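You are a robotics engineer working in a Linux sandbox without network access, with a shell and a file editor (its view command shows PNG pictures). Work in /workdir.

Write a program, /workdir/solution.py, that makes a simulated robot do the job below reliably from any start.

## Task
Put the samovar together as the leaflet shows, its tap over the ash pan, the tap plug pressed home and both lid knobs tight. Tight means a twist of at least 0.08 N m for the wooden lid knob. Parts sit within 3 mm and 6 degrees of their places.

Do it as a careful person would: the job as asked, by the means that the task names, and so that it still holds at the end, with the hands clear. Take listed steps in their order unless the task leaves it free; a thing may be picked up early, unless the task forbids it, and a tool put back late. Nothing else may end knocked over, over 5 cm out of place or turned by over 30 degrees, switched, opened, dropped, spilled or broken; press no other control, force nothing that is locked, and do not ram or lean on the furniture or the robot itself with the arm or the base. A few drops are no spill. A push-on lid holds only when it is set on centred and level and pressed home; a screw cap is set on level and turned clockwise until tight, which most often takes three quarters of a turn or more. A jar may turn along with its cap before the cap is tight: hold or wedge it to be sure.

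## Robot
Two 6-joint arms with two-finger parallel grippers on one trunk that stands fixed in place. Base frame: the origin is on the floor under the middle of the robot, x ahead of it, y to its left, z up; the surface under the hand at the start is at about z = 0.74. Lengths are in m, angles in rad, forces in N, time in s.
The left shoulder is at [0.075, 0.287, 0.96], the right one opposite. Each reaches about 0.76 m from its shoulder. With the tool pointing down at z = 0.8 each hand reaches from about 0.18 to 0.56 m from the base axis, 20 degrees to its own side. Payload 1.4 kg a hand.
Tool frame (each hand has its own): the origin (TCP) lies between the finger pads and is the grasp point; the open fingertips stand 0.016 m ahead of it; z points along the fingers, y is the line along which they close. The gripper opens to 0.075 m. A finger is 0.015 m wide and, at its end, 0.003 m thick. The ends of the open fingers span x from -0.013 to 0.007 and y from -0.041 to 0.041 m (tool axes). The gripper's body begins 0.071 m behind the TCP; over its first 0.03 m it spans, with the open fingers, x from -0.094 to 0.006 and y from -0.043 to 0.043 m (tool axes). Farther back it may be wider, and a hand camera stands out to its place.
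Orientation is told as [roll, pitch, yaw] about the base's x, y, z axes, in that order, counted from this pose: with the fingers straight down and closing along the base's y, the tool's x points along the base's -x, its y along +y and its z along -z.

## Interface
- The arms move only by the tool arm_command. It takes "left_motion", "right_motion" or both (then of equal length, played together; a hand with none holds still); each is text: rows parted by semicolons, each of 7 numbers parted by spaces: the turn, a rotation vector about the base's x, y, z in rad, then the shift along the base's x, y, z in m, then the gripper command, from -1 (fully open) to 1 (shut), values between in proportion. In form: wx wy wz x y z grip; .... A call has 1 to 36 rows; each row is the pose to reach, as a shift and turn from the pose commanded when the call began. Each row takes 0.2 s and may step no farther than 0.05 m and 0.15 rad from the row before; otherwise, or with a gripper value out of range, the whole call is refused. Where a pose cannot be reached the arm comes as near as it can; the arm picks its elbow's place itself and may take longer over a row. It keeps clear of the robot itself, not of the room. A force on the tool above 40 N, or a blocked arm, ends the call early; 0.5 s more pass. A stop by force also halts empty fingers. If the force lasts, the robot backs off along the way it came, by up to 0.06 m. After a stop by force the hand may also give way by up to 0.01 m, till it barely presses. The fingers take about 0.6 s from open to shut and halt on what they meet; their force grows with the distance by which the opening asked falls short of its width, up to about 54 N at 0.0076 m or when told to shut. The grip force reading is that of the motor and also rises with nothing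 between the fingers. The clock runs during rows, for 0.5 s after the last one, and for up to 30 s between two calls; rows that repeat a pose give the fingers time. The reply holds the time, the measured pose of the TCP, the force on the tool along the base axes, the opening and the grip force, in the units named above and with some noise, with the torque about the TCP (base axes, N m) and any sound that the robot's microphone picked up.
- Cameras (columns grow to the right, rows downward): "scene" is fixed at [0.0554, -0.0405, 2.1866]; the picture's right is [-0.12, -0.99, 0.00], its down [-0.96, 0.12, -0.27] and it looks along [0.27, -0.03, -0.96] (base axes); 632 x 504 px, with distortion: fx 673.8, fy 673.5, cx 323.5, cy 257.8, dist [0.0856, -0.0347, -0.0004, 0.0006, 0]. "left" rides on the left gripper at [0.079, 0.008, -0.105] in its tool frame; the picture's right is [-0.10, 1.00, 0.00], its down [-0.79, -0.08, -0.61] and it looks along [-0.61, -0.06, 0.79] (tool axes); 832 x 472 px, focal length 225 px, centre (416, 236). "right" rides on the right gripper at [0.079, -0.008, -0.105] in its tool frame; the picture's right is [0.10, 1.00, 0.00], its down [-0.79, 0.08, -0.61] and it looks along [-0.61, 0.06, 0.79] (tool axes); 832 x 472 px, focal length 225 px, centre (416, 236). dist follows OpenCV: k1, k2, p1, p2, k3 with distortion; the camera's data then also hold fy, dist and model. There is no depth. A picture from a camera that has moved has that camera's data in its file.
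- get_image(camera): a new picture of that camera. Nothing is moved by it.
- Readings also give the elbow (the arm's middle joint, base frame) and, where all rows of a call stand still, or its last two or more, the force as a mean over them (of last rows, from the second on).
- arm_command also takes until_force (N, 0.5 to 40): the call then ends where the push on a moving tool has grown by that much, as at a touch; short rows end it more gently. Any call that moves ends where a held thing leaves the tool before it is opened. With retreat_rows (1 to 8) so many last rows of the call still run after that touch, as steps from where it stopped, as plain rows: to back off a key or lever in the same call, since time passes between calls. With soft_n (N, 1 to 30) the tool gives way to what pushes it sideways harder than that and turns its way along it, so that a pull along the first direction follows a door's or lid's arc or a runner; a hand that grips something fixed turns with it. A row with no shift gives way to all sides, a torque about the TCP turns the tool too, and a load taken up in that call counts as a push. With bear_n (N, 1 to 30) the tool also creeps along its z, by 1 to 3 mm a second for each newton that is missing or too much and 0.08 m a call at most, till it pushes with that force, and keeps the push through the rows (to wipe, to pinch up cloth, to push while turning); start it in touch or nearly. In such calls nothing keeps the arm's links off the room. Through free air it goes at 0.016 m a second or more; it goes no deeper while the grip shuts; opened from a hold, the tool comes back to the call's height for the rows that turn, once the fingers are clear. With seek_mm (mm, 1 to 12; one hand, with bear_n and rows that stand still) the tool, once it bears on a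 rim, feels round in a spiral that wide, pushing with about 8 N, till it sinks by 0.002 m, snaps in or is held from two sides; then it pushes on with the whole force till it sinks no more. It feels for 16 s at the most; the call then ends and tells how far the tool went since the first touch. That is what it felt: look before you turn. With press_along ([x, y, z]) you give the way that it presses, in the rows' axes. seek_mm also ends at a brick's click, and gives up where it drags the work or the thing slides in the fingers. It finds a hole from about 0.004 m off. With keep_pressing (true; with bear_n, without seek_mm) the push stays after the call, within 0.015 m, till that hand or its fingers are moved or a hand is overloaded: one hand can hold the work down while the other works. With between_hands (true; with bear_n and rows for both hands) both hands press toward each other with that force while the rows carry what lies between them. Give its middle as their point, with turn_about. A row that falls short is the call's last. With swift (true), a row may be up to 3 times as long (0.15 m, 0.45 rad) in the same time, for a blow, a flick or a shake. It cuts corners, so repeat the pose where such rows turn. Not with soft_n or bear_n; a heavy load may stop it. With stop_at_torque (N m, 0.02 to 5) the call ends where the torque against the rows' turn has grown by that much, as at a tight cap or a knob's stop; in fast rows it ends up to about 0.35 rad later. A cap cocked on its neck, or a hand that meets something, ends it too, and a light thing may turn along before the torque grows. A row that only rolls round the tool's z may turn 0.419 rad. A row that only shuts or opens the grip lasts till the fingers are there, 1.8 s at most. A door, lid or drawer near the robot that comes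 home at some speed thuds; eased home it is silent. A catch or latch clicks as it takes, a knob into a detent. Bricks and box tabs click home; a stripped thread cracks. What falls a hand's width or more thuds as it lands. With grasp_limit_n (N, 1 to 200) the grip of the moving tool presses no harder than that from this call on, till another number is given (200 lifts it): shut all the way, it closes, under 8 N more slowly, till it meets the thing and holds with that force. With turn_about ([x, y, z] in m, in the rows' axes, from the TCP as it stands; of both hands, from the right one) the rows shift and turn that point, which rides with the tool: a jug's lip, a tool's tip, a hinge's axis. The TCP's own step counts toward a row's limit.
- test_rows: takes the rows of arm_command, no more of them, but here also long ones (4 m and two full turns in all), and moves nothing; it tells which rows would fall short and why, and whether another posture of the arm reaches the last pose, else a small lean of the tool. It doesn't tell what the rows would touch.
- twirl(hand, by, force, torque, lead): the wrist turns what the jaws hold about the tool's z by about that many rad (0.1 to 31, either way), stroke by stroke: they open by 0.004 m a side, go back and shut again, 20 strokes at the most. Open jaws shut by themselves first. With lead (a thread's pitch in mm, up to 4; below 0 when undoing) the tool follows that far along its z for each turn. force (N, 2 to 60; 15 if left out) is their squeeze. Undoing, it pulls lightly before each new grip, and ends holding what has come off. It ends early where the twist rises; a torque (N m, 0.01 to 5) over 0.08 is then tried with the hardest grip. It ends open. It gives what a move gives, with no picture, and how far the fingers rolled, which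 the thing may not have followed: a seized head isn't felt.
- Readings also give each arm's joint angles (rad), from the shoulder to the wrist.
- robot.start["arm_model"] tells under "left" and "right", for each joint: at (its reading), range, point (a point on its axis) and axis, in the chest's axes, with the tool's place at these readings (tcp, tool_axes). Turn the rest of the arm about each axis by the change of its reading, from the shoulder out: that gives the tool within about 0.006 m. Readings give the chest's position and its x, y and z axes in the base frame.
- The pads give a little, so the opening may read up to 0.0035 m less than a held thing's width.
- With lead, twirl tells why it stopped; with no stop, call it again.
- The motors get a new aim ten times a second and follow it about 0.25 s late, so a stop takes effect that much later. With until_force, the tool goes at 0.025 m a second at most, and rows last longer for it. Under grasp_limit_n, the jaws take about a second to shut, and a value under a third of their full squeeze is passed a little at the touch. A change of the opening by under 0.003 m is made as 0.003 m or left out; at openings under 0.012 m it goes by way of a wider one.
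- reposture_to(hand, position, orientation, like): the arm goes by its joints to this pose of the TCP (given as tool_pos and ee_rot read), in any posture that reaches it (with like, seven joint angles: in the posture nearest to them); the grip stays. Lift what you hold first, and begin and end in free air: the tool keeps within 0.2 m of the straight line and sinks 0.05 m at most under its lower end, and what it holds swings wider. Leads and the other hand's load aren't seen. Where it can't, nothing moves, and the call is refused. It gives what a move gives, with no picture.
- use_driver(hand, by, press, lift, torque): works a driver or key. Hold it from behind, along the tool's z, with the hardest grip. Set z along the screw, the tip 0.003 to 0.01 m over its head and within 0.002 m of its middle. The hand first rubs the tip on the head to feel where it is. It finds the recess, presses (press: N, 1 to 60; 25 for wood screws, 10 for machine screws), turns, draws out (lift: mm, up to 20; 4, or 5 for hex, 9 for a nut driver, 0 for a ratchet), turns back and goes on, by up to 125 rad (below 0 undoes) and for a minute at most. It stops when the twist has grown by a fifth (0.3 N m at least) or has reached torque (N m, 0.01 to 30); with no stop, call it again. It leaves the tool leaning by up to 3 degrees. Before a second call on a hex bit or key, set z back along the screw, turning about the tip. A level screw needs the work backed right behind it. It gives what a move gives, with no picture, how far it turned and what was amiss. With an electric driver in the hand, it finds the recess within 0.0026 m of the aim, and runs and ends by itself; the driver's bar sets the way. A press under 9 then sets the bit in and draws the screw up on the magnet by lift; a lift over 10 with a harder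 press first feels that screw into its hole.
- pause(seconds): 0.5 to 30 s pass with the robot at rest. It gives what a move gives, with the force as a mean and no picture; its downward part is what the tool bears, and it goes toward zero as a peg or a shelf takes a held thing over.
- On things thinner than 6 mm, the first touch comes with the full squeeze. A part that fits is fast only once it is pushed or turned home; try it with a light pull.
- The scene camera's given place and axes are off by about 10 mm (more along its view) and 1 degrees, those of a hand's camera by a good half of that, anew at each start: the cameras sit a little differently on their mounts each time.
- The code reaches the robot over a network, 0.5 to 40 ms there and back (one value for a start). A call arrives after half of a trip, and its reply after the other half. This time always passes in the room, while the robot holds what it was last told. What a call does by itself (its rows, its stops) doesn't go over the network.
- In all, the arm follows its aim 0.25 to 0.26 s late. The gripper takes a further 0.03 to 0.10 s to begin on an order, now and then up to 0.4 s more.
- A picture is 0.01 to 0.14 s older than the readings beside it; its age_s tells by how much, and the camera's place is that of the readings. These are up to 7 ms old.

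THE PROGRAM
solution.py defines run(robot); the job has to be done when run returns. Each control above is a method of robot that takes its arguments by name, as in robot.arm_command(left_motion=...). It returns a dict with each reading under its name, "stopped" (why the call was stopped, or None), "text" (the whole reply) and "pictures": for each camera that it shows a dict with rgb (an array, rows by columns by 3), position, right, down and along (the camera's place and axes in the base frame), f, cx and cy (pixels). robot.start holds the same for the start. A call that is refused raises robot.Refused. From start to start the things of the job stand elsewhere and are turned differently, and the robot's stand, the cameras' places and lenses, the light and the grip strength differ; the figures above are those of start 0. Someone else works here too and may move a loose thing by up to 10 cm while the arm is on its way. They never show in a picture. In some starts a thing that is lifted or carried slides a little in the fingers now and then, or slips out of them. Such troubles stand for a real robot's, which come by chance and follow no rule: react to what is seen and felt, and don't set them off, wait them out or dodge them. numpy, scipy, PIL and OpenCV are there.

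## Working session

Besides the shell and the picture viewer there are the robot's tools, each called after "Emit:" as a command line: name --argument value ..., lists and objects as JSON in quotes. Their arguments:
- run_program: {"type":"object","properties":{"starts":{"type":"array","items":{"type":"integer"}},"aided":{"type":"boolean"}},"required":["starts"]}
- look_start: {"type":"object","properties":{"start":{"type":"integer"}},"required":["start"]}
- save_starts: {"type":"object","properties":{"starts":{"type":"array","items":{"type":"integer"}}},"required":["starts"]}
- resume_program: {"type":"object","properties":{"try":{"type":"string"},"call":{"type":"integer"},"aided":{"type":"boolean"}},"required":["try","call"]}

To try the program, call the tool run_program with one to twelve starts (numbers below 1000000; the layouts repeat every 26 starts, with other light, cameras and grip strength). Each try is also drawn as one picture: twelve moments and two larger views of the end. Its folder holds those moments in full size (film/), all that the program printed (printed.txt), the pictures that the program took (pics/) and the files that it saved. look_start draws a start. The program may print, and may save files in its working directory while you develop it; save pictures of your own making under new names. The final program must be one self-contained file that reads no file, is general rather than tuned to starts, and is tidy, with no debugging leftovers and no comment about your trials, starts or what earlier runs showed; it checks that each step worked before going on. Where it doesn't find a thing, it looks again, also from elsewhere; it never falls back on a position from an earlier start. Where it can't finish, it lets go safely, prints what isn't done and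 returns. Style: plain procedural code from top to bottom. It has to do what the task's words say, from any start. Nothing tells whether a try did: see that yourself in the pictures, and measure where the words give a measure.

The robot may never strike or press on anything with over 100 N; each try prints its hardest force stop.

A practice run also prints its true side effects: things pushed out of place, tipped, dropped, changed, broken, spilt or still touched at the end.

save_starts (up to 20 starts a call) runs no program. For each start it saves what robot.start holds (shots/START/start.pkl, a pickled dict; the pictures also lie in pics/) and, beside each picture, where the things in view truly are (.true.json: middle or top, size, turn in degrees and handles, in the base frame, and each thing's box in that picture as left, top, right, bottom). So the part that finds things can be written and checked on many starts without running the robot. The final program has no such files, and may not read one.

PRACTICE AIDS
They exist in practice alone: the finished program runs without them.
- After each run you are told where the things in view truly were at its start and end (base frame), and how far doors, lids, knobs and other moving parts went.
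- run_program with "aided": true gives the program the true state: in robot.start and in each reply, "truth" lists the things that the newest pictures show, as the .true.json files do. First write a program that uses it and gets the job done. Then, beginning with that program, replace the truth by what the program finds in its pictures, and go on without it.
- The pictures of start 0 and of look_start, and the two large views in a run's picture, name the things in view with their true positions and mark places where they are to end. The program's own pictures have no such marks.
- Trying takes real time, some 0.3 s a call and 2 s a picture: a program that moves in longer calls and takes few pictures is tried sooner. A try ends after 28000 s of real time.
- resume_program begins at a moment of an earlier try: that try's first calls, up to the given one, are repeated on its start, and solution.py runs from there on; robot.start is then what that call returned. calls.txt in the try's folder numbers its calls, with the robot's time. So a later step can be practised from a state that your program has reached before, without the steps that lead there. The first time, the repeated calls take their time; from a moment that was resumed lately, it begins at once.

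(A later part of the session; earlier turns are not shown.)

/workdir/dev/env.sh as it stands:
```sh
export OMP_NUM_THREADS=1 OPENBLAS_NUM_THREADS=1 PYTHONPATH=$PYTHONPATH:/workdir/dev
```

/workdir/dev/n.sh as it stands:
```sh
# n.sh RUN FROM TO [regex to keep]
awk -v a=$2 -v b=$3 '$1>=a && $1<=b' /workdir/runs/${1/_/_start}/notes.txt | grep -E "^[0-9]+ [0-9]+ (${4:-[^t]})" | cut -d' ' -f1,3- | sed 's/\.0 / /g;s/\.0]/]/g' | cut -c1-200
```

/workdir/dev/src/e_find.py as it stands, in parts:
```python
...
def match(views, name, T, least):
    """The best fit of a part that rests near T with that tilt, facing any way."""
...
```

View /tmp/a.png

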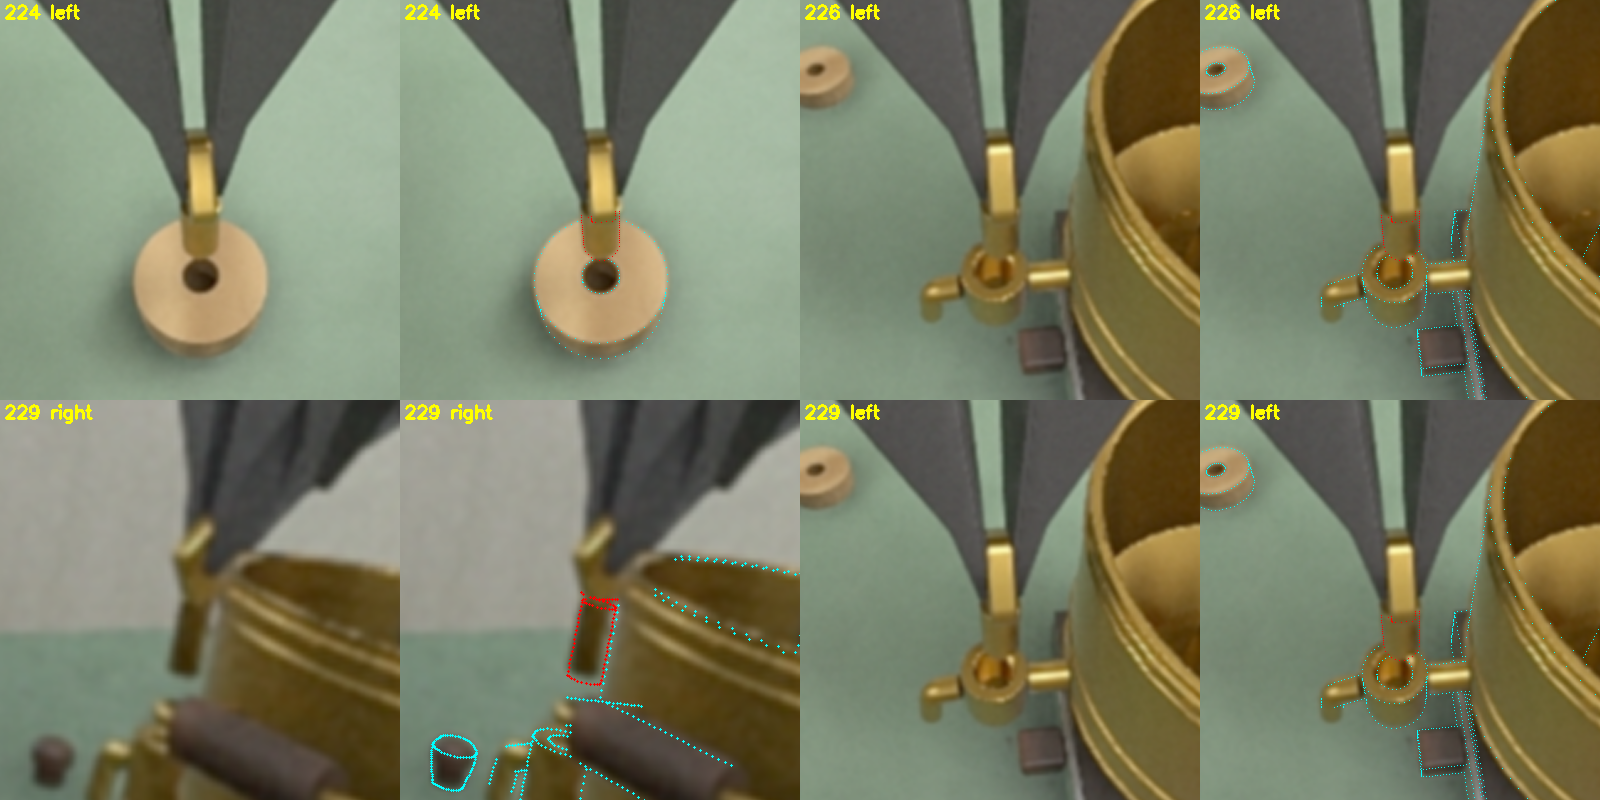

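```bash
cd /workdir/dev; . env.sh; ./n.sh 035_41 226 240 'track|vantage|versus|slide' | cut -c1-150; sed -n '/^def vantage(/,/^def take_post/p' src/*.py; ./n.sh 035_44 205 272 'TROUBLE|REPLY|grip|hold|entered|slide|versus plug|press|vantage' | cut -c1-150
```

```text
226 track boiler True 0.65 0.81 1.00 1646.84 0.93 [-0.2 0.3 0.7 2.7 1.9 -0.2]
226 track pan True 0.60 0.79 0.11 251.16 0.48 [-0.2 0.1 0 0.2 0.6 1.3]
226 track firebox True 0.54 0.86 0.17 288.45 0.34 [-0.1 -0.1 -0.1 -0.5 0.2 -0.5]
226 track lid True 0.66 0.90 0.49 230.36 0.78 [-0 -0.4 -0.9 -1 1.5 -0.9]
226 track crown True 0.67 0.92 0.72 381.00 0.27 [-0.1 -0 0.1 -0.3 -0.1 -0.3]
226 track block True 0.72 0.87 1.00 126.02 0.34 [0 -0.1 -0.2 -0.3 0.2 -0.1]
226 track cap True 0.48 0.83 1.00 198.06 0.14 [0 -0 -0.1 0.3 -0 0]
226 track knob 2 True 0.71 0.92 1.00 112.03 0.88 [0 -0.4 -0.4 -0.6 0 -0.2]
226 track knob 1 True 0.72 0.93 1.00 73.74 0.33 [-0.1 -0 -0.2 -0.2 0.2 0.1]
226 track plug True 0.61 0.95 0.41 49.06 1.03 [-1.2 -0.1 2.2 -1.1 7.2 -0]
226 slide plug 0.56 0.60 0.12 [1.4 -0.1 2.2] [-0.1 -3.6 0]
226 vantage right 0.35 18.94 3.29
228 track boiler True 0.58 0.90 1.00 1166.34 0.92 [0 0.4 0.9 -0.7 -0.7 -1.3]
228 track firebox True 0.59 0.92 0.26 113.96 0.44 [0 -0.3 0 -0.5 0.1 0.5]
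228 track knob 2 True 0.64 0.77 0.76 32.42 0.36 [-0.4 0.1 -0.2 -0.3 0.5 0.7]
228 track knob 1 True 0.66 0.76 1.00 42.15 0.19 [-0.1 0.1 0.1 0.3 -0.1 0.2]
229 track boiler True 0.63 0.80 1.00 1650.72 0.65 [-0.1 -0 0.1 0.7 0.5 0]
229 track pan True 0.60 0.80 0.11 251.44 0.53 [-0.2 0 0 -0.1 0.2 0.4]
229 track firebox True 0.52 0.88 0.16 288.97 0.45 [-0.1 -0 -0 -0.1 0.4 -0]
229 track lid True 0.65 0.88 0.50 237.19 0.27 [-0.1 0.1 -0.1 -0.1 0.1 0]
229 track crown True 0.65 0.92 0.72 381.35 0.16 [0.1 -0 0 -0.1 -0.1 0.1]
229 track block True 0.72 0.87 1.00 126.00 0.26 [0.1 -0 0.1 0.1 -0.2 -0.1]
229 track cap True 0.48 0.79 1.00 198.36 0.13 [0 -0 -0 0.2 0 0.1]
229 track knob 2 True 0.70 0.91 1.00 112.18 0.69 [0.1 -0.2 -0.1 -0.2 -0.1 -0.3]
229 track knob 1 True 0.72 0.94 1.00 73.79 0.13 [-0 -0 -0 -0.1 0 -0]
229 track plug True 0.63 0.65 0.62 47.96 0.61 [-0.2 -0 1.8 0.4 5.6 -0.1]
229 track plug True 0.59 0.94 0.41 48.74 0.87 [-0.8 -0.1 0.4 -1.6 2 0.1]
229 slide plug 1.06 1.26 0.12 [1.6 -0.1 2.2] [-0.1 -3.6 0]
229 track plug True 0.65 0.67 0.62 45.09 0.23 [0.1 -0.1 -0.1 0.3 2.7 -0.1]
229 track plug True 0.60 0.94 0.41 47.18 0.34 [-0.3 -0 0.2 -0.5 0.2 0.1]
229 slide plug 1.26 1.25 0.04 [-0.2 -0 0.1] [-0 0.2 0]
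229 track plug True 0.65 0.67 0.62 45.09 0.22 [0 -0.1 -0 0.4 1.8 -0.1]
231 track boiler True 0.57 0.91 0.99 1136.25 0.69 [0.2 0.2 0.1 -0.1 -1.3 -1]
231 track firebox True 0.61 0.91 0.25 103.36 0.23 [0 -0.1 -0 -0.2 -0.2 -0.1]
231 track knob 2 True 0.64 0.83 0.60 29.96 0.11 [-0.1 0 -0 -0.1 0.1 0.1]
231 track knob 1 True 0.67 0.77 1.00 42.17 0.14 [-0 0 0.1 0.2 -0.1 0.1]
232 track boiler True 0.60 0.81 0.98 1603.94 0.65 [0 0 0.4 0.7 0.8 -0.5]
232 track pan True 0.59 0.86 0.11 290.52 0.30 [-0 0.1 0 0.2 0.1 0.7]
232 track firebox True 0.59 0.82 0.23 330.01 0.38 [-0 -0.1 -0 0 -0.2 -0]
232 track crown True 0.60 0.89 0.31 209.66 0.48 [-0.2 0 -0.3 0.5 0.1 -0.6]
232 track block True 0.72 0.87 1.00 126.83 0.17 [0 -0.1 -0 -0.1 -0 -0.2]
232 track cap True 0.56 0.72 0.91 168.77 0.48 [-0.1 0 -0.3 0.8 0.4 -0.1]
232 track knob 2 True 0.72 0.91 1.00 126.01 0.60 [0.1 -0.2 -0.2 -0.5 -0.1 -0.3]
232 track knob 1 True 0.72 0.92 1.00 77.99 0.25 [-0 -0 -0.1 -0.2 0.2 0.1]
232 track plug True 0.59 0.70 0.43 32.51 0.71 [-0.8 0.1 1.2 1.2 14.2 -0.1]
232 track plug True 0.60 0.80 0.41 39.50 0.76 [-0.6 -0.1 1 -1.8 12.3 -0]
232 slide plug 1.11 1.27 0.04 [1.1 -0.1 2.1] [-0 -2.5 0]
232 track plug True 0.65 0.70 0.39 28.06 0.27 [-0.3 -0 -0 0.9 9.3 -0.1]
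232 track plug True 0.61 0.80 0.41 39.72 0.18 [-0.1 -0 -0.2 -1.1 4.1 -0]
232 slide plug 1.27 1.25 0.04 [-0.4 -0 -0.2] [-0 0.8 -0]
232 track plug True 0.66 0.69 0.39 29.00 0.24 [-0.2 0 -0.1 0.8 6.3 -0.1]
234 track boiler True 0.59 0.91 0.99 1130.90 0.45 [0.1 -0 0.1 -0.1 -0.6 -0.4]
234 track firebox True 0.56 0.93 0.25 103.51 0.62 [-0 -0.2 -0 -0.3 -0.1 0.2]
234 track knob 2 True 0.64 0.81 0.62 29.31 0.20 [-0.1 0.1 0.1 0.2 -0 0.2]
234 track knob 1 True 0.66 0.76 1.00 42.22 0.29 [-0 0.1 0.1 0.3 -0.2 0.1]
235 track boiler True 0.60 0.83 0.98 1562.39 0.69 [-0.1 -0.4 0.2 -0 0.2 0.2]
235 track pan True 0.58 0.84 0.12 309.11 0.36 [0.2 -0 -0 0 -0.3 0.3]
235 track firebox True 0.63 0.87 0.24 347.82 0.50 [-0 -0.2 -0.1 -0.2 0.1 0.1]
235 track block True 0.72 0.86 1.00 126.61 0.44 [-0.2 0.1 -0.2 -0.1 0.4 0.4]
235 track cap True 0.58 0.62 0.62 132.86 0.64 [0.2 0.1 -0.5 1 0.3 0.3]
235 track knob 2 True 0.74 0.91 1.00 133.52 0.42 [-0.1 -0.1 -0.2 -0.4 -0 0.1]
235 track knob 1 True 0.71 0.94 1.00 77.75 0.43 [-0.1 0 -0.1 -0.2 0.3 0.2]
235 track plug True 0.54 0.68 0.36 24.67 0.74 [-1 0.1 -0.6 0.6 11.3 -0.1]
235 track plug True 0.51 0.60 0.40 43.99 2.19 [-1.9 -0.1 2.1 -1.8 34.9 -0.1]
235 slide plug 0.61 0.57 0.04 [2 -0.1 1.3] [-0.1 -5.3 0]
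235 versus plug true [-2.2 -94 69] yaw -180 tilt 7 mine [-2.9 -93.3 74.4] [0.7 0.8 -0]
239 track boiler True 0.42 0.88 0.98 1034.98 2.52 [0.3 -1.5 0.2 1 2.1 3.6]
239 track firebox True 0.61 0.91 0.25 105.41 0.17 [0 0 -0 -0 -0.2 -0.6]
239 track knob 2 True 0.63 0.84 0.56 27.22 0.09 [-0 0 -0 -0 0.1 0.1]
239 track knob 1 True 0.66 0.74 1.00 42.19 0.21 [0.1 0 0.1 0.2 -0.2 -0.1]
240 track boiler True 0.44 0.83 0.96 1418.02 2.12 [0.2 -1.3 0.6 2.6 2.2 -2.4]
240 track pan True 0.50 0.79 0.12 241.34 1.23 [-0.1 0.7 0.1 1.2 0.3 1.1]
240 track firebox True 0.50 0.84 0.26 379.86 0.48 [-0.1 0.1 -0 0.6 -0.6 -0.3]
240 track block True 0.72 0.87 1.00 128.03 0.53 [0.2 -0.3 -0.1 -0.3 -0.1 -0.9]
240 track knob 2 True 0.73 0.90 1.00 134.60 0.47 [0.3 -0.1 -0 0 -0.1 -0.7]
240 track knob 1 True 0.72 0.91 1.00 79.01 0.18 [0 -0 -0.1 -0.2 0.1 -0]
240 versus plug true [1.8 -93 55] yaw -180 tilt 6 mine [1.4 -94.9 58.3] [-0.6 -0.2 0]
def vantage(hand, target, size, distance, elevation, avoid, lowest=0.79, busy=()):
    """A free posture from which a hand's camera sees a ball of this size, or None.

    It looks across the lines of sight from the eyes in avoid, and leaves the other arm room for the postures in busy.
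    """
    stops = np.random.default_rng(1).uniform([-1.4, .19, lowest, -2, 0], [0.9, .58, max(target[2] + 0.22, 1.15), 2, 1.2], (40000, 5))
    q = inverse(hand, tool_pose(hand, *stops.T))
    q = q[(leeway(q) > 0.1) & (q[:, 2] > -0.9)]
    cameras = tool_at(S.arm[hand], q) @ S.mount[hand]
    corners = project(apply(inv(cameras), target + max(size, 0.03) * np.array(list(product((-1, 1), repeat=3)))))
    framed = np.flatnonzero((sample(clear_of_hands(hand, S.arm[hand].opening), corners) == 255).all(1))
    sight = cameras[:, :3, 3] - target
    cost = np.abs(norm(sight, axis=1) - distance) / 0.07 + ((np.arcsin(unit(sight)[:, 2]) - elevation) / 0.25) ** 2
    for eye in avoid:
        cost += 3 * (unit(sight) @ unit(eye - target)) ** 2 + 3 * (norm(cameras[:, :3, 3] - eye, axis=1) < 0.08)
    other = S.arm[OTHER[hand]]
    balls, radii = arm_balls(other.hand, other.q, other.opening)
    for some in framed[np.argsort(cost[framed])][:min(len(framed) // 20, 100) * 20].reshape(-1, 20):
        fronts = target + size * unit(unit(sight[some] * [1, 1, 0]) + unit(sight[some]))
        lines = np.linspace(fronts, cameras[some, :3, 3], 20, axis=1)[:, 1:]
        gaps = [(norm(lines[:, :, None] - balls, axis=3) - radii).min((1, 2)) + 0.015, shelf_gap(lines, 0) + 0.02,
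                clearance(hand, q[some], OPEN), *[arm_gap(hand, *arm_balls(hand, q[some], OPEN), posture) for posture in busy]]
        for i, front, gap in zip(some, fronts, np.min(gaps, 0)):
            bodies = ((SHAPES[name], inv(cameras[i]) @ where(name)) for name in S.parent)
            if gap > 0.025 and cast(bodies, apply(inv(cameras[i]), front[None]))[0][0] > 1:
                note("vantage", hand, norm(sight[i]), np.degrees(np.arcsin(unit(sight)[i, 2])), cost[i])  # DEV
                return q[i]
    return None


def take_post(hand, goal):
213 grip plug 5.00 5.50 59.10
216 slide plug 0.55 0.55 0.12 [-0.7 0.1 0.6] [0.1 0.6 -0]
216 hold plug 5.00 [0.5 0 0.2] [0.1 0.1 -0] tilt 0.13 z 39.05 mass 0.02
218 slide plug 0.55 0.55 0.12 [-0.1 -0.1 -0.4] [-0.2 -0 0.1]
218 hold plug 5.00 [0.5 0 0.1] [0.1 0.1 -0] tilt 0.50 z 130.13 mass 0.02
218 vantage right 0.38 14.51 2.86
221 slide plug 0.94 0.95 0.12 [-0.5 -0.1 -0.4] [-0.1 0.1 0]
221 hold plug 5.00 [0.3 0 -0] [0.1 0.1 0] tilt 0.50 z 129.92 mass 0.02
224 slide plug 0.88 0.92 0.12 [-0.3 0.1 -0.5] [-0 0.2 0]
224 hold plug 5.00 [0.3 0.1 -0.3] [0.1 0.1 0] tilt 0.44 z 118.16 mass 0.02
227 slide plug 0.50 0.94 0.12 [-4.8 -0.1 -0.5] [0.1 18.8 -0.2]
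227 slide plug 0.94 0.95 0.04 [0.8 -0 -0.1] [0.1 -1.1 -0.1]
227 hold plug 5.00 [-4.2 0.1 -0.9] [0.3 18.7 -0.2] tilt 19.77 z 114.74 mass 0.02
230 slide plug 0.28 0.43 0.04 [-16.2 -0.4 -3.2] [0.1 11.4 -0]
230 hold plug 5.00 [-4.4 0.1 -0.7] [0.3 18.7 -0.2] tilt 3.68 z 113.90 mass 0.02
233 slide plug 0.65 0.82 0.04 [2.7 0.1 -1.7] [-0.1 -3.8 0]
233 slide plug 0.82 0.80 0.04 [1.3 0.1 -0.1] [-0 -2.2 0.1]
233 hold plug 5.00 [-2.4 0.2 -3.4] [0.2 15.1 -0.1] tilt 1.22 z 116.74 mass 0.02
236 slide plug 0.37 0.88 0.04 [0.6 0.2 1.4] [0.1 -2.7 0.1]
236 slide plug 0.88 0.88 0.04 [-0.5 -0.1 -0.3] [-0 1.1 0]
236 hold plug 5.00 [-1.5 0.3 -2.3] [0.3 12.6 -0.1] tilt 1.71 z 117.09 mass 0.02
239 slide plug 0.81 0.86 0.04 [0.6 0.1 -0.2] [0.1 -1.6 0.1]
239 slide plug 0.86 0.83 0.04 [-0.7 -0 -0.3] [-0 1 0]
239 hold plug 5.00 [-0.9 0.5 -2.9] [0.4 11.1 0] tilt 1.51 z 117.07 mass 0.02
242 slide plug 0.93 0.93 0.04 [-0.6 -0.1 0.1] [-0 0.7 -0]
242 hold plug 5.00 [-0.9 0.5 -2.9] [0.4 11.3 0] tilt 1.30 z 116.99 mass 0.02
242 versus plug true [-4.7 -94.1 74] yaw -0 tilt 10 mine [-1.9 -94 73.2] [0.3 0.8 0]
243 entered [2.4 -1 15.5]
247 versus plug true [-3.4 -91.4 70] yaw -1 tilt 13 mine [5.8 -103.1 55.4] [-2.1 -1 -0.3]
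256 grip boiler 4.70 3.50 58.80
257 press right 8 [0 0 0] [-0.5, -0.8, 2.7] False
258 press left 15 [0 0 0] [1.4, -0.3, 14.7] False
259 press right 19 [0 0 0] [-0.6, 0.3, 17] False
260 press left 26 [0 0 0] [3.7, -1.0, 26.7] False
261 press left 35 [0 0 0] [1.7, -0.5, 33.8] False
262 press left 15 [0 0 0] [3.4, -1.6, 19] False
263 press right 8 [0 0 0] [-0.2, 2.3, 10.4] False
264 press left 3 [0 0 0] [4.6, -2.3, 8.5] False
272 versus plug true [0 -93.5 49] yaw 3 tilt 0 mine [0.8 -93.1 47.1] [-0.4 0.4 1.4]
```

```bash
cd /workdir/runs; for d in 029* 030* 032* 035*; do echo "$d $(grep -E ' (press |REPLY.*heard)' $d/notes.txt | sed -E "s/.*press (l|r)[a-z]+ ([0-9]+).*(True|False)/\1\2/; s/^([0-9]+).*heard: ([a-z ,]+).*/<\2@\1>/" | tr '\n' ' ') $(grep 'VERDICT plug' $d/notes.txt | cut -d' ' -f5-)"; done
```

```text
029_start0  
029_start11 r8 l15 r19 <snap@279> l26 l15 r8 l3  [0.0 -0.2 -0.0] -1.00 0
029_start12 r8 l15 r19 <snap@269> l26 l15 r8 l3 <thud@667>  [-0.2 -0.2 -0.0] 1.00 0
029_start18 r8 l15 r19 <snap@282> l26 l15 r8 l3  [-1.1 -0.5 -0.0] -1.00 0
029_start19 r8 l15 r19 <snap@385> l26 l15 r8 l3  [-0.2 -0.4 -0.0] -1.00 0
029_start2 r8 <snap@303> l15 r19 l26 l15 r8 l3  [0.7 0.6 -0.0] -1.00 0
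029_start24  
029_start25 r8 l15 r19 <snap@298> l26 l15 r8 l3  [-1.2 -0.2 -0.0] -1.00 0
029_start3 r8 l15 r19 <snap@285> l26 l15 r8 l3  [-0.2 -0.2 -0.0] -2.00 0
029_start4 r8 <snap@338> l15 r19 l26 l15 r8 l3  [-0.3 -0.6 -0.0] 1.00 0
029_start5 r8 l15 r19 <snap@262> l26 l15 r8 l3  [-0.2 -0.2 -0.0] -1.00 0
029_start9 r8 l15 <snap@291> r19 l26 l15 r8 l3  [-0.2 -0.2 -0.0] 0.00 0
030_start0 r8 <snap@299> l15 r19 l26 l15 r8 l3  [-0.1 0.1 -0.0] 0.00 0
030_start15 <snap@302> r8 l15 r19 l26 l35 l15 r8 l3 <thud@733>  [-0.8 -0.2 -0.0] -1.00 0
030_start16 r8 l15 <snap@262> r19 l26 l15 r8 l3  [-0.5 -0.4 -0.0] 0.00 0
030_start17 r8 l15 r19 <snap@257> l26 l15 r8 l3  [0.3 0.1 -0.0] 1.00 0
030_start20 r8 l15 <snap@294> r19 l26 l15 r8 l3  [-0.6 -0.3 -0.0] 0.00 0
030_start21 r8 <snap@259> l15 r19 l26 l15 r8 l3  [-0.2 -0.2 -0.0] 0.00 0
030_start22  
030_start23 r8 <snap@275> l15 r19 l26 l15 r8 l3  [-0.2 -0.2 -0.0] -2.00 0
030_start24 <snap@275> r8 l15 r19 l26 l35 l15 r8 l3  [-0.2 -0.2 -0.0] 0.00 0
030_start36 r8 l15 r19 <snap@261> l26 l15 r8 l3  [0.5 0.7 -0.0] 0.00 0
030_start6 r8 l15 r19 <snap@326> l26 l15 r8 l3  [-0.2 -0.2 -0.0] 0.00 0
030_start7 r8 l15 r19 <snap@274> l26 l15 r8 l3  [-0.2 -0.2 -0.0] -1.00 0
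032_start27 r8 <snap@279> l15 r19 l26 l15 r8 l3  [-0.6 0.4 -0.0] -1.00 0
032_start28 r8 <snap@281> l15 r19 l26 l15 r8 l3  [-0.3 0.2 -0.0] -1.00 0
032_start29 r8 l15 <snap@267> r19 l26 l15 r8 l3  [-0.8 -0.2 -0.0] 0.00 0
032_start30 r8 <snap@325> l15 r19 l26 l15 r8 l3  [0.2 0.1 -0.0] -1.00 0
032_start31 r8 l15 r19 <snap@281> l26 l15 r8 l3  [-0.5 -0.4 -0.0] -1.00 0
032_start34 r8 l15 r19 <snap@293> l26 l15 r8 l3  [-0.1 -0.2 -0.0] -1.00 0
032_start35 r8 l15 r19 <snap@297> l26 l15 r8 l3  [-0.4 -0.2 -0.0] 0.00 0
032_start37 r8 <snap@283> l15 r19 l26 l15 r8 l3  [-0.6 0.4 -0.0] 1.00 0
032_start38 <snap@268> r8 l15 r19 l26 l35 l15 r8 l3  [1.0 -0.2 -0.0] 1.00 0
032_start39 <snap@252> r8 l15 r19 l26 l15 r8 l3  [0.4 0.6 -0.0] -1.00 0
032_start47  
032_start48 r8 l15 r19 <snap@256> l26 l15 r8 l3  [-0.2 -0.2 -0.0] -1.00 0
035_start26 r8 <snap@313> l15 r19 l26 l15 r8 l3  [-1.1 -0.3 -0.0] 0.00 0
035_start32 r8 l15 <snap@279> r19 l26 l15 r8 l3  [0.0 -0.2 -0.0] 0.00 0
035_start33 r8 l15 <snap@297> r19 l26 l15 r8 l3  [-0.2 -0.2 -0.0] 0.00 0
035_start40 r8 l15 r19 <snap@236> l26 l15 r8 l3  [0.2 0.1 -0.0] 0.00 0
035_start41  
035_start42 r8 l15 r19 <snap@282> l26 l15 r8 l3  [-0.5 -0.4 -0.0] -1.00 0
035_start43 r8 l15 r19 <snap@257> l26 l15 r8 l3  [-1.4 -0.2 -0.0] 1.00 0
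035_start44 r8 l15 r19 l26 l35 l15 r8 l3  [-1.5 0.1 1.0] 9.00 0
035_start45 r8 l15 r19 <snap@295> l26 l15 r8 l3  [-0.8 -0.2 -0.0] -1.00 0
035_start46 r8 l15 r19 <snap@250> l26 l15 r8 l3  [0.2 -0.1 31.0] 0.00 11
035_start47 r8 <snap@286> l15 r19 l26 l15 r8 l3  [0.8 -0.2 -0.0] 0.00 0
035_start51 r8 l15 r19 <snap@276> l26 l15 r8 l3  [-0.2 -0.2 -0.0] -1.00 0
```

```bash
cd /workdir/dev; . env.sh; cat > /tmp/s.py <<'X'
import glob,re,sys,numpy as np,collections
D=collections.defaultdict(list)
for d in sorted(glob.glob('/workdir/runs/*')):
    run=d.split('/')[-1].replace('_start','_')
    if not re.match('029|030|032|035',run): continue
    L=[l for l in open(d+'/notes.txt').read().split('\n') if re.search(' (entered|versus) ',l)]
    for i,l in enumerate(L[:-1]):
        if ' entered ' in l and ' pan ' not in L[i+1]:
            v=L[i+1];name=re.search('versus (.*?) true',v)[1];b=[np.array(x.split(),float) for x in re.findall(r'\[(.*?)\]',v)]
            seat={'plug':(0,-93.8,48),'knob 1':(-56,0,10),'knob 2':(56,0,10),'grate':(0,0,44),'boiler':(0,0,44),'lid':(0,0,129),'crown':(0,0,151),'teapot':(0,0,28),'strainer':(0,0,47),'cap':(0,0,73)}[name]
            D[name].append((round(np.hypot(*(b[1]-seat)[:2]),1),round(b[1][2]-seat[2],1),int(b[0][2]-seat[2]),run))
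for n,v in D.items():
    print(n,len(v),[(float(a),float(b),c,d) for a,b,c,d in sorted(v)[::-1][:4]])
    print('    not in',[(float(a),float(b),c,d) for a,b,c,d in v if c>3 or b>3.5])
X
python /tmp/s.py
```

```text
grate 44 [(1.6, 0.2, 0, '035_41'), (1.5, 0.3, 0, '030_17'), (1.4, 0.3, 0, '030_23'), (1.4, 0.1, 0, '032_37')]
    not in []
boiler 46 [(8.5, 12.6, 10, '029_19'), (7.2, 1.0, -3, '029_19'), (6.8, 8.1, 0, '030_17'), (4.0, 1.8, -1, '029_9')]
    not in [(8.5, 12.6, 10, '029_19'), (6.8, 8.1, 0, '030_17')]
plug 52 [(15.7, 15.9, 8, '035_41'), (11.0, 7.4, 22, '035_44'), (8.9, 13.7, 27, '029_12'), (7.5, 11.9, 16, '035_41')]
    not in [(8.9, 13.7, 27, '029_12'), (2.9, 8.7, 1, '030_24'), (1.8, 10.3, 7, '035_41'), (6.4, 18.6, 23, '035_41'), (7.1, 12.3, 15, '035_41'), (7.5, 11.9, 16, '035_41'), (2.1, 25.0, 17, '035_41'), (15.7, 15.9, 8, '035_41'), (2.5, 24.9, 19, '035_41'), (4.8, 17.8, 12, '035_41'), (11.0, 7.4, 22, '035_44')]
lid 43 [(2.5, 4.3, 0, '035_32'), (2.4, 1.0, 0, '030_17'), (2.2, 1.0, 0, '032_27'), (2.1, -0.1, 1, '035_33')]
    not in [(2.5, 4.3, 0, '035_32')]
knob 1 48 [(2.3, 7.6, 7, '035_42'), (1.4, 4.6, 4, '030_21'), (1.4, 4.2, 3, '030_0'), (1.2, 3.8, 3, '032_38')]
    not in [(0.8, 3.6, 4, '029_11'), (0.4, 2.8, 4, '029_18'), (0.6, 3.9, 3, '029_19'), (0.4, 3.4, 4, '029_2'), (0.6, 3.9, 4, '029_3'), (1.0, 3.7, 3, '029_5'), (0.4, 3.7, 4, '029_9'), (1.4, 4.2, 3, '030_0'), (0.9, 5.7, 5, '030_15'), (0.1, 5.9, 5, '030_15'), (0.8, 3.7, 3, '030_15'), (0.6, 4.0, 3, '030_16'), (0.1, 3.6, 3, '030_17'), (1.4, 4.6, 4, '030_21'), (0.7, 3.2, 4, '030_21'), (0.5, 3.5, 4, '030_23'), (0.3, 3.6, 3, '030_24'), (0.2, 3.6, 3, '030_36'), (0.5, 3.9, 4, '030_6'), (0.4, 4.0, 3, '030_7'), (0.2, 3.8, 4, '032_27'), (0.0, 3.5, 4, '032_28'), (0.2, 3.9, 4, '032_29'), (0.3, 3.6, 3, '032_30'),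 (0.7, 3.8, 3, '032_31'), (0.2, 3.6, 3, '032_34'), (1.2, 3.5, 4, '032_35'), (1.2, 3.8, 3, '032_38'), (0.3, 4.1, 3, '032_48'), (0.4, 3.7, 4, '035_26'), (0.4, 3.6, 3, '035_33'), (0.9, 4.7, 5, '035_40'), (2.3, 7.6, 7, '035_42'), (1.0, 4.8, 4, '035_42'), (0.5, 3.8, 4, '035_43'), (0.3, 3.3, 4, '035_44'), (0.2, 3.8, 4, '035_45'), (0.8, 3.6, 3, '035_47'), (0.4, 3.8, 3, '035_51')]
knob 2 44 [(1.5, 3.8, 3, '035_26'), (1.3, 4.1, 3, '032_29'), (1.2, 3.8, 3, '032_31'), (1.1, 3.8, 4, '035_42')]
    not in [(0.4, 4.1, 3, '029_11'), (0.4, 3.8, 3, '029_12'), (1.0, 4.0, 3, '029_18'), (0.7, 6.2, 6, '029_19'), (1.1, 3.8, 3, '029_19'), (0.6, 3.5, 4, '029_25'), (0.7, 3.7, 3, '029_3'), (1.0, 3.9, 3, '029_9'), (0.1, 3.7, 3, '030_0'), (0.0, 4.1, 3, '030_15'), (0.2, 4.6, 3, '030_16'), (0.8, 4.4, 3, '030_17'), (0.6, 3.8, 3, '030_21'), (0.4, 3.6, 3, '030_23'), (0.6, 3.8, 3, '030_24'), (1.1, 3.6, 3, '030_36'), (0.4, 3.9, 3, '030_6'), (0.2, 3.8, 3, '030_7'), (0.7, 4.1, 3, '032_27'), (0.5, 3.7, 3, '032_28'), (1.3, 4.1, 3, '032_29'), (0.6, 3.8, 3, '032_30'), (1.2, 3.8, 3, '032_31'), (0.9, 3.8, 3, '032_34'), (1.1, 3.6, 3, '032_35'), (0.4, 4.3, 3, '032_37'), (0.7, 4.0, 3, '032_38'), (0.9, 4.0, 3, '032_48'), (1.5, 3.8, 3, '035_26'), (0.4, 3.6, 3, '035_32'), (0.3, 3.6, 3, '035_33'), (0.3, 3.6, 3, '035_40'), (1.1, 3.8, 4, '035_42'), (0.7, 3.6, 4, '035_43'), (0.3, 3.7, 3, '035_44'), (0.9, 4.1, 3, '035_45'), (0.1, 4.0, 3, '035_46'), (0.5, 3.7, 3, '035_47')]
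crown 42 [(1.3, 0.2, 0, '029_4'), (1.3, -0.2, 0, '035_32'), (1.2, 0.1, 0, '032_35'), (1.1, 0.9, 0, '035_43')]
    not in []
teapot 40 [(2.5, 0.5, 0, '030_21'), (2.0, 0.8, 0, '029_19'), (2.0, 0.7, -1, '035_43'), (2.0, 0.4, 0, '030_23')]
    not in []
strainer 43 [(17.1, 28.6, 30, '035_45'), (17.0, 30.1, 29, '035_45'), (16.8, 29.4, 30, '035_45'), (15.3, 29.8, 28, '035_45')]
    not in [(0.5, 3.7, 3, '029_2'), (2.0, 5.7, -1, '029_25'), (0.7, 4.5, 3, '029_5'), (0.9, 3.9, 0, '030_16'), (2.1, 4.3, 3, '030_17'), (0.8, 5.1, 3, '030_20'), (2.6, 5.7, 4, '030_21'), (2.4, 4.2, 3, '030_23'), (0.8, 4.2, 3, '030_24'), (4.5, 3.7, 3, '030_6'), (2.2, 3.8, 3, '032_29'), (0.8, 4.7, 3, '032_38'), (3.1, 5.2, 3, '035_32'), (1.4, 3.6, 3, '035_33'), (2.0, 3.9, 4, '035_40'), (16.8, 29.4, 30, '035_45'), (15.3, 29.8, 28, '035_45'), (17.0, 30.1, 29, '035_45'), (17.1, 28.6, 30, '035_45'), (3.0, 4.2, 3, '035_47'), (2.1, 3.6, 2, '035_51')]
cap 39 [(2.5, 0.1, 0, '032_30'), (2.4, 0.5, 0, '029_25'), (2.4, 0.0, 0, '035_51'), (2.1, -0.6, 0, '035_45')]
    not in []
```

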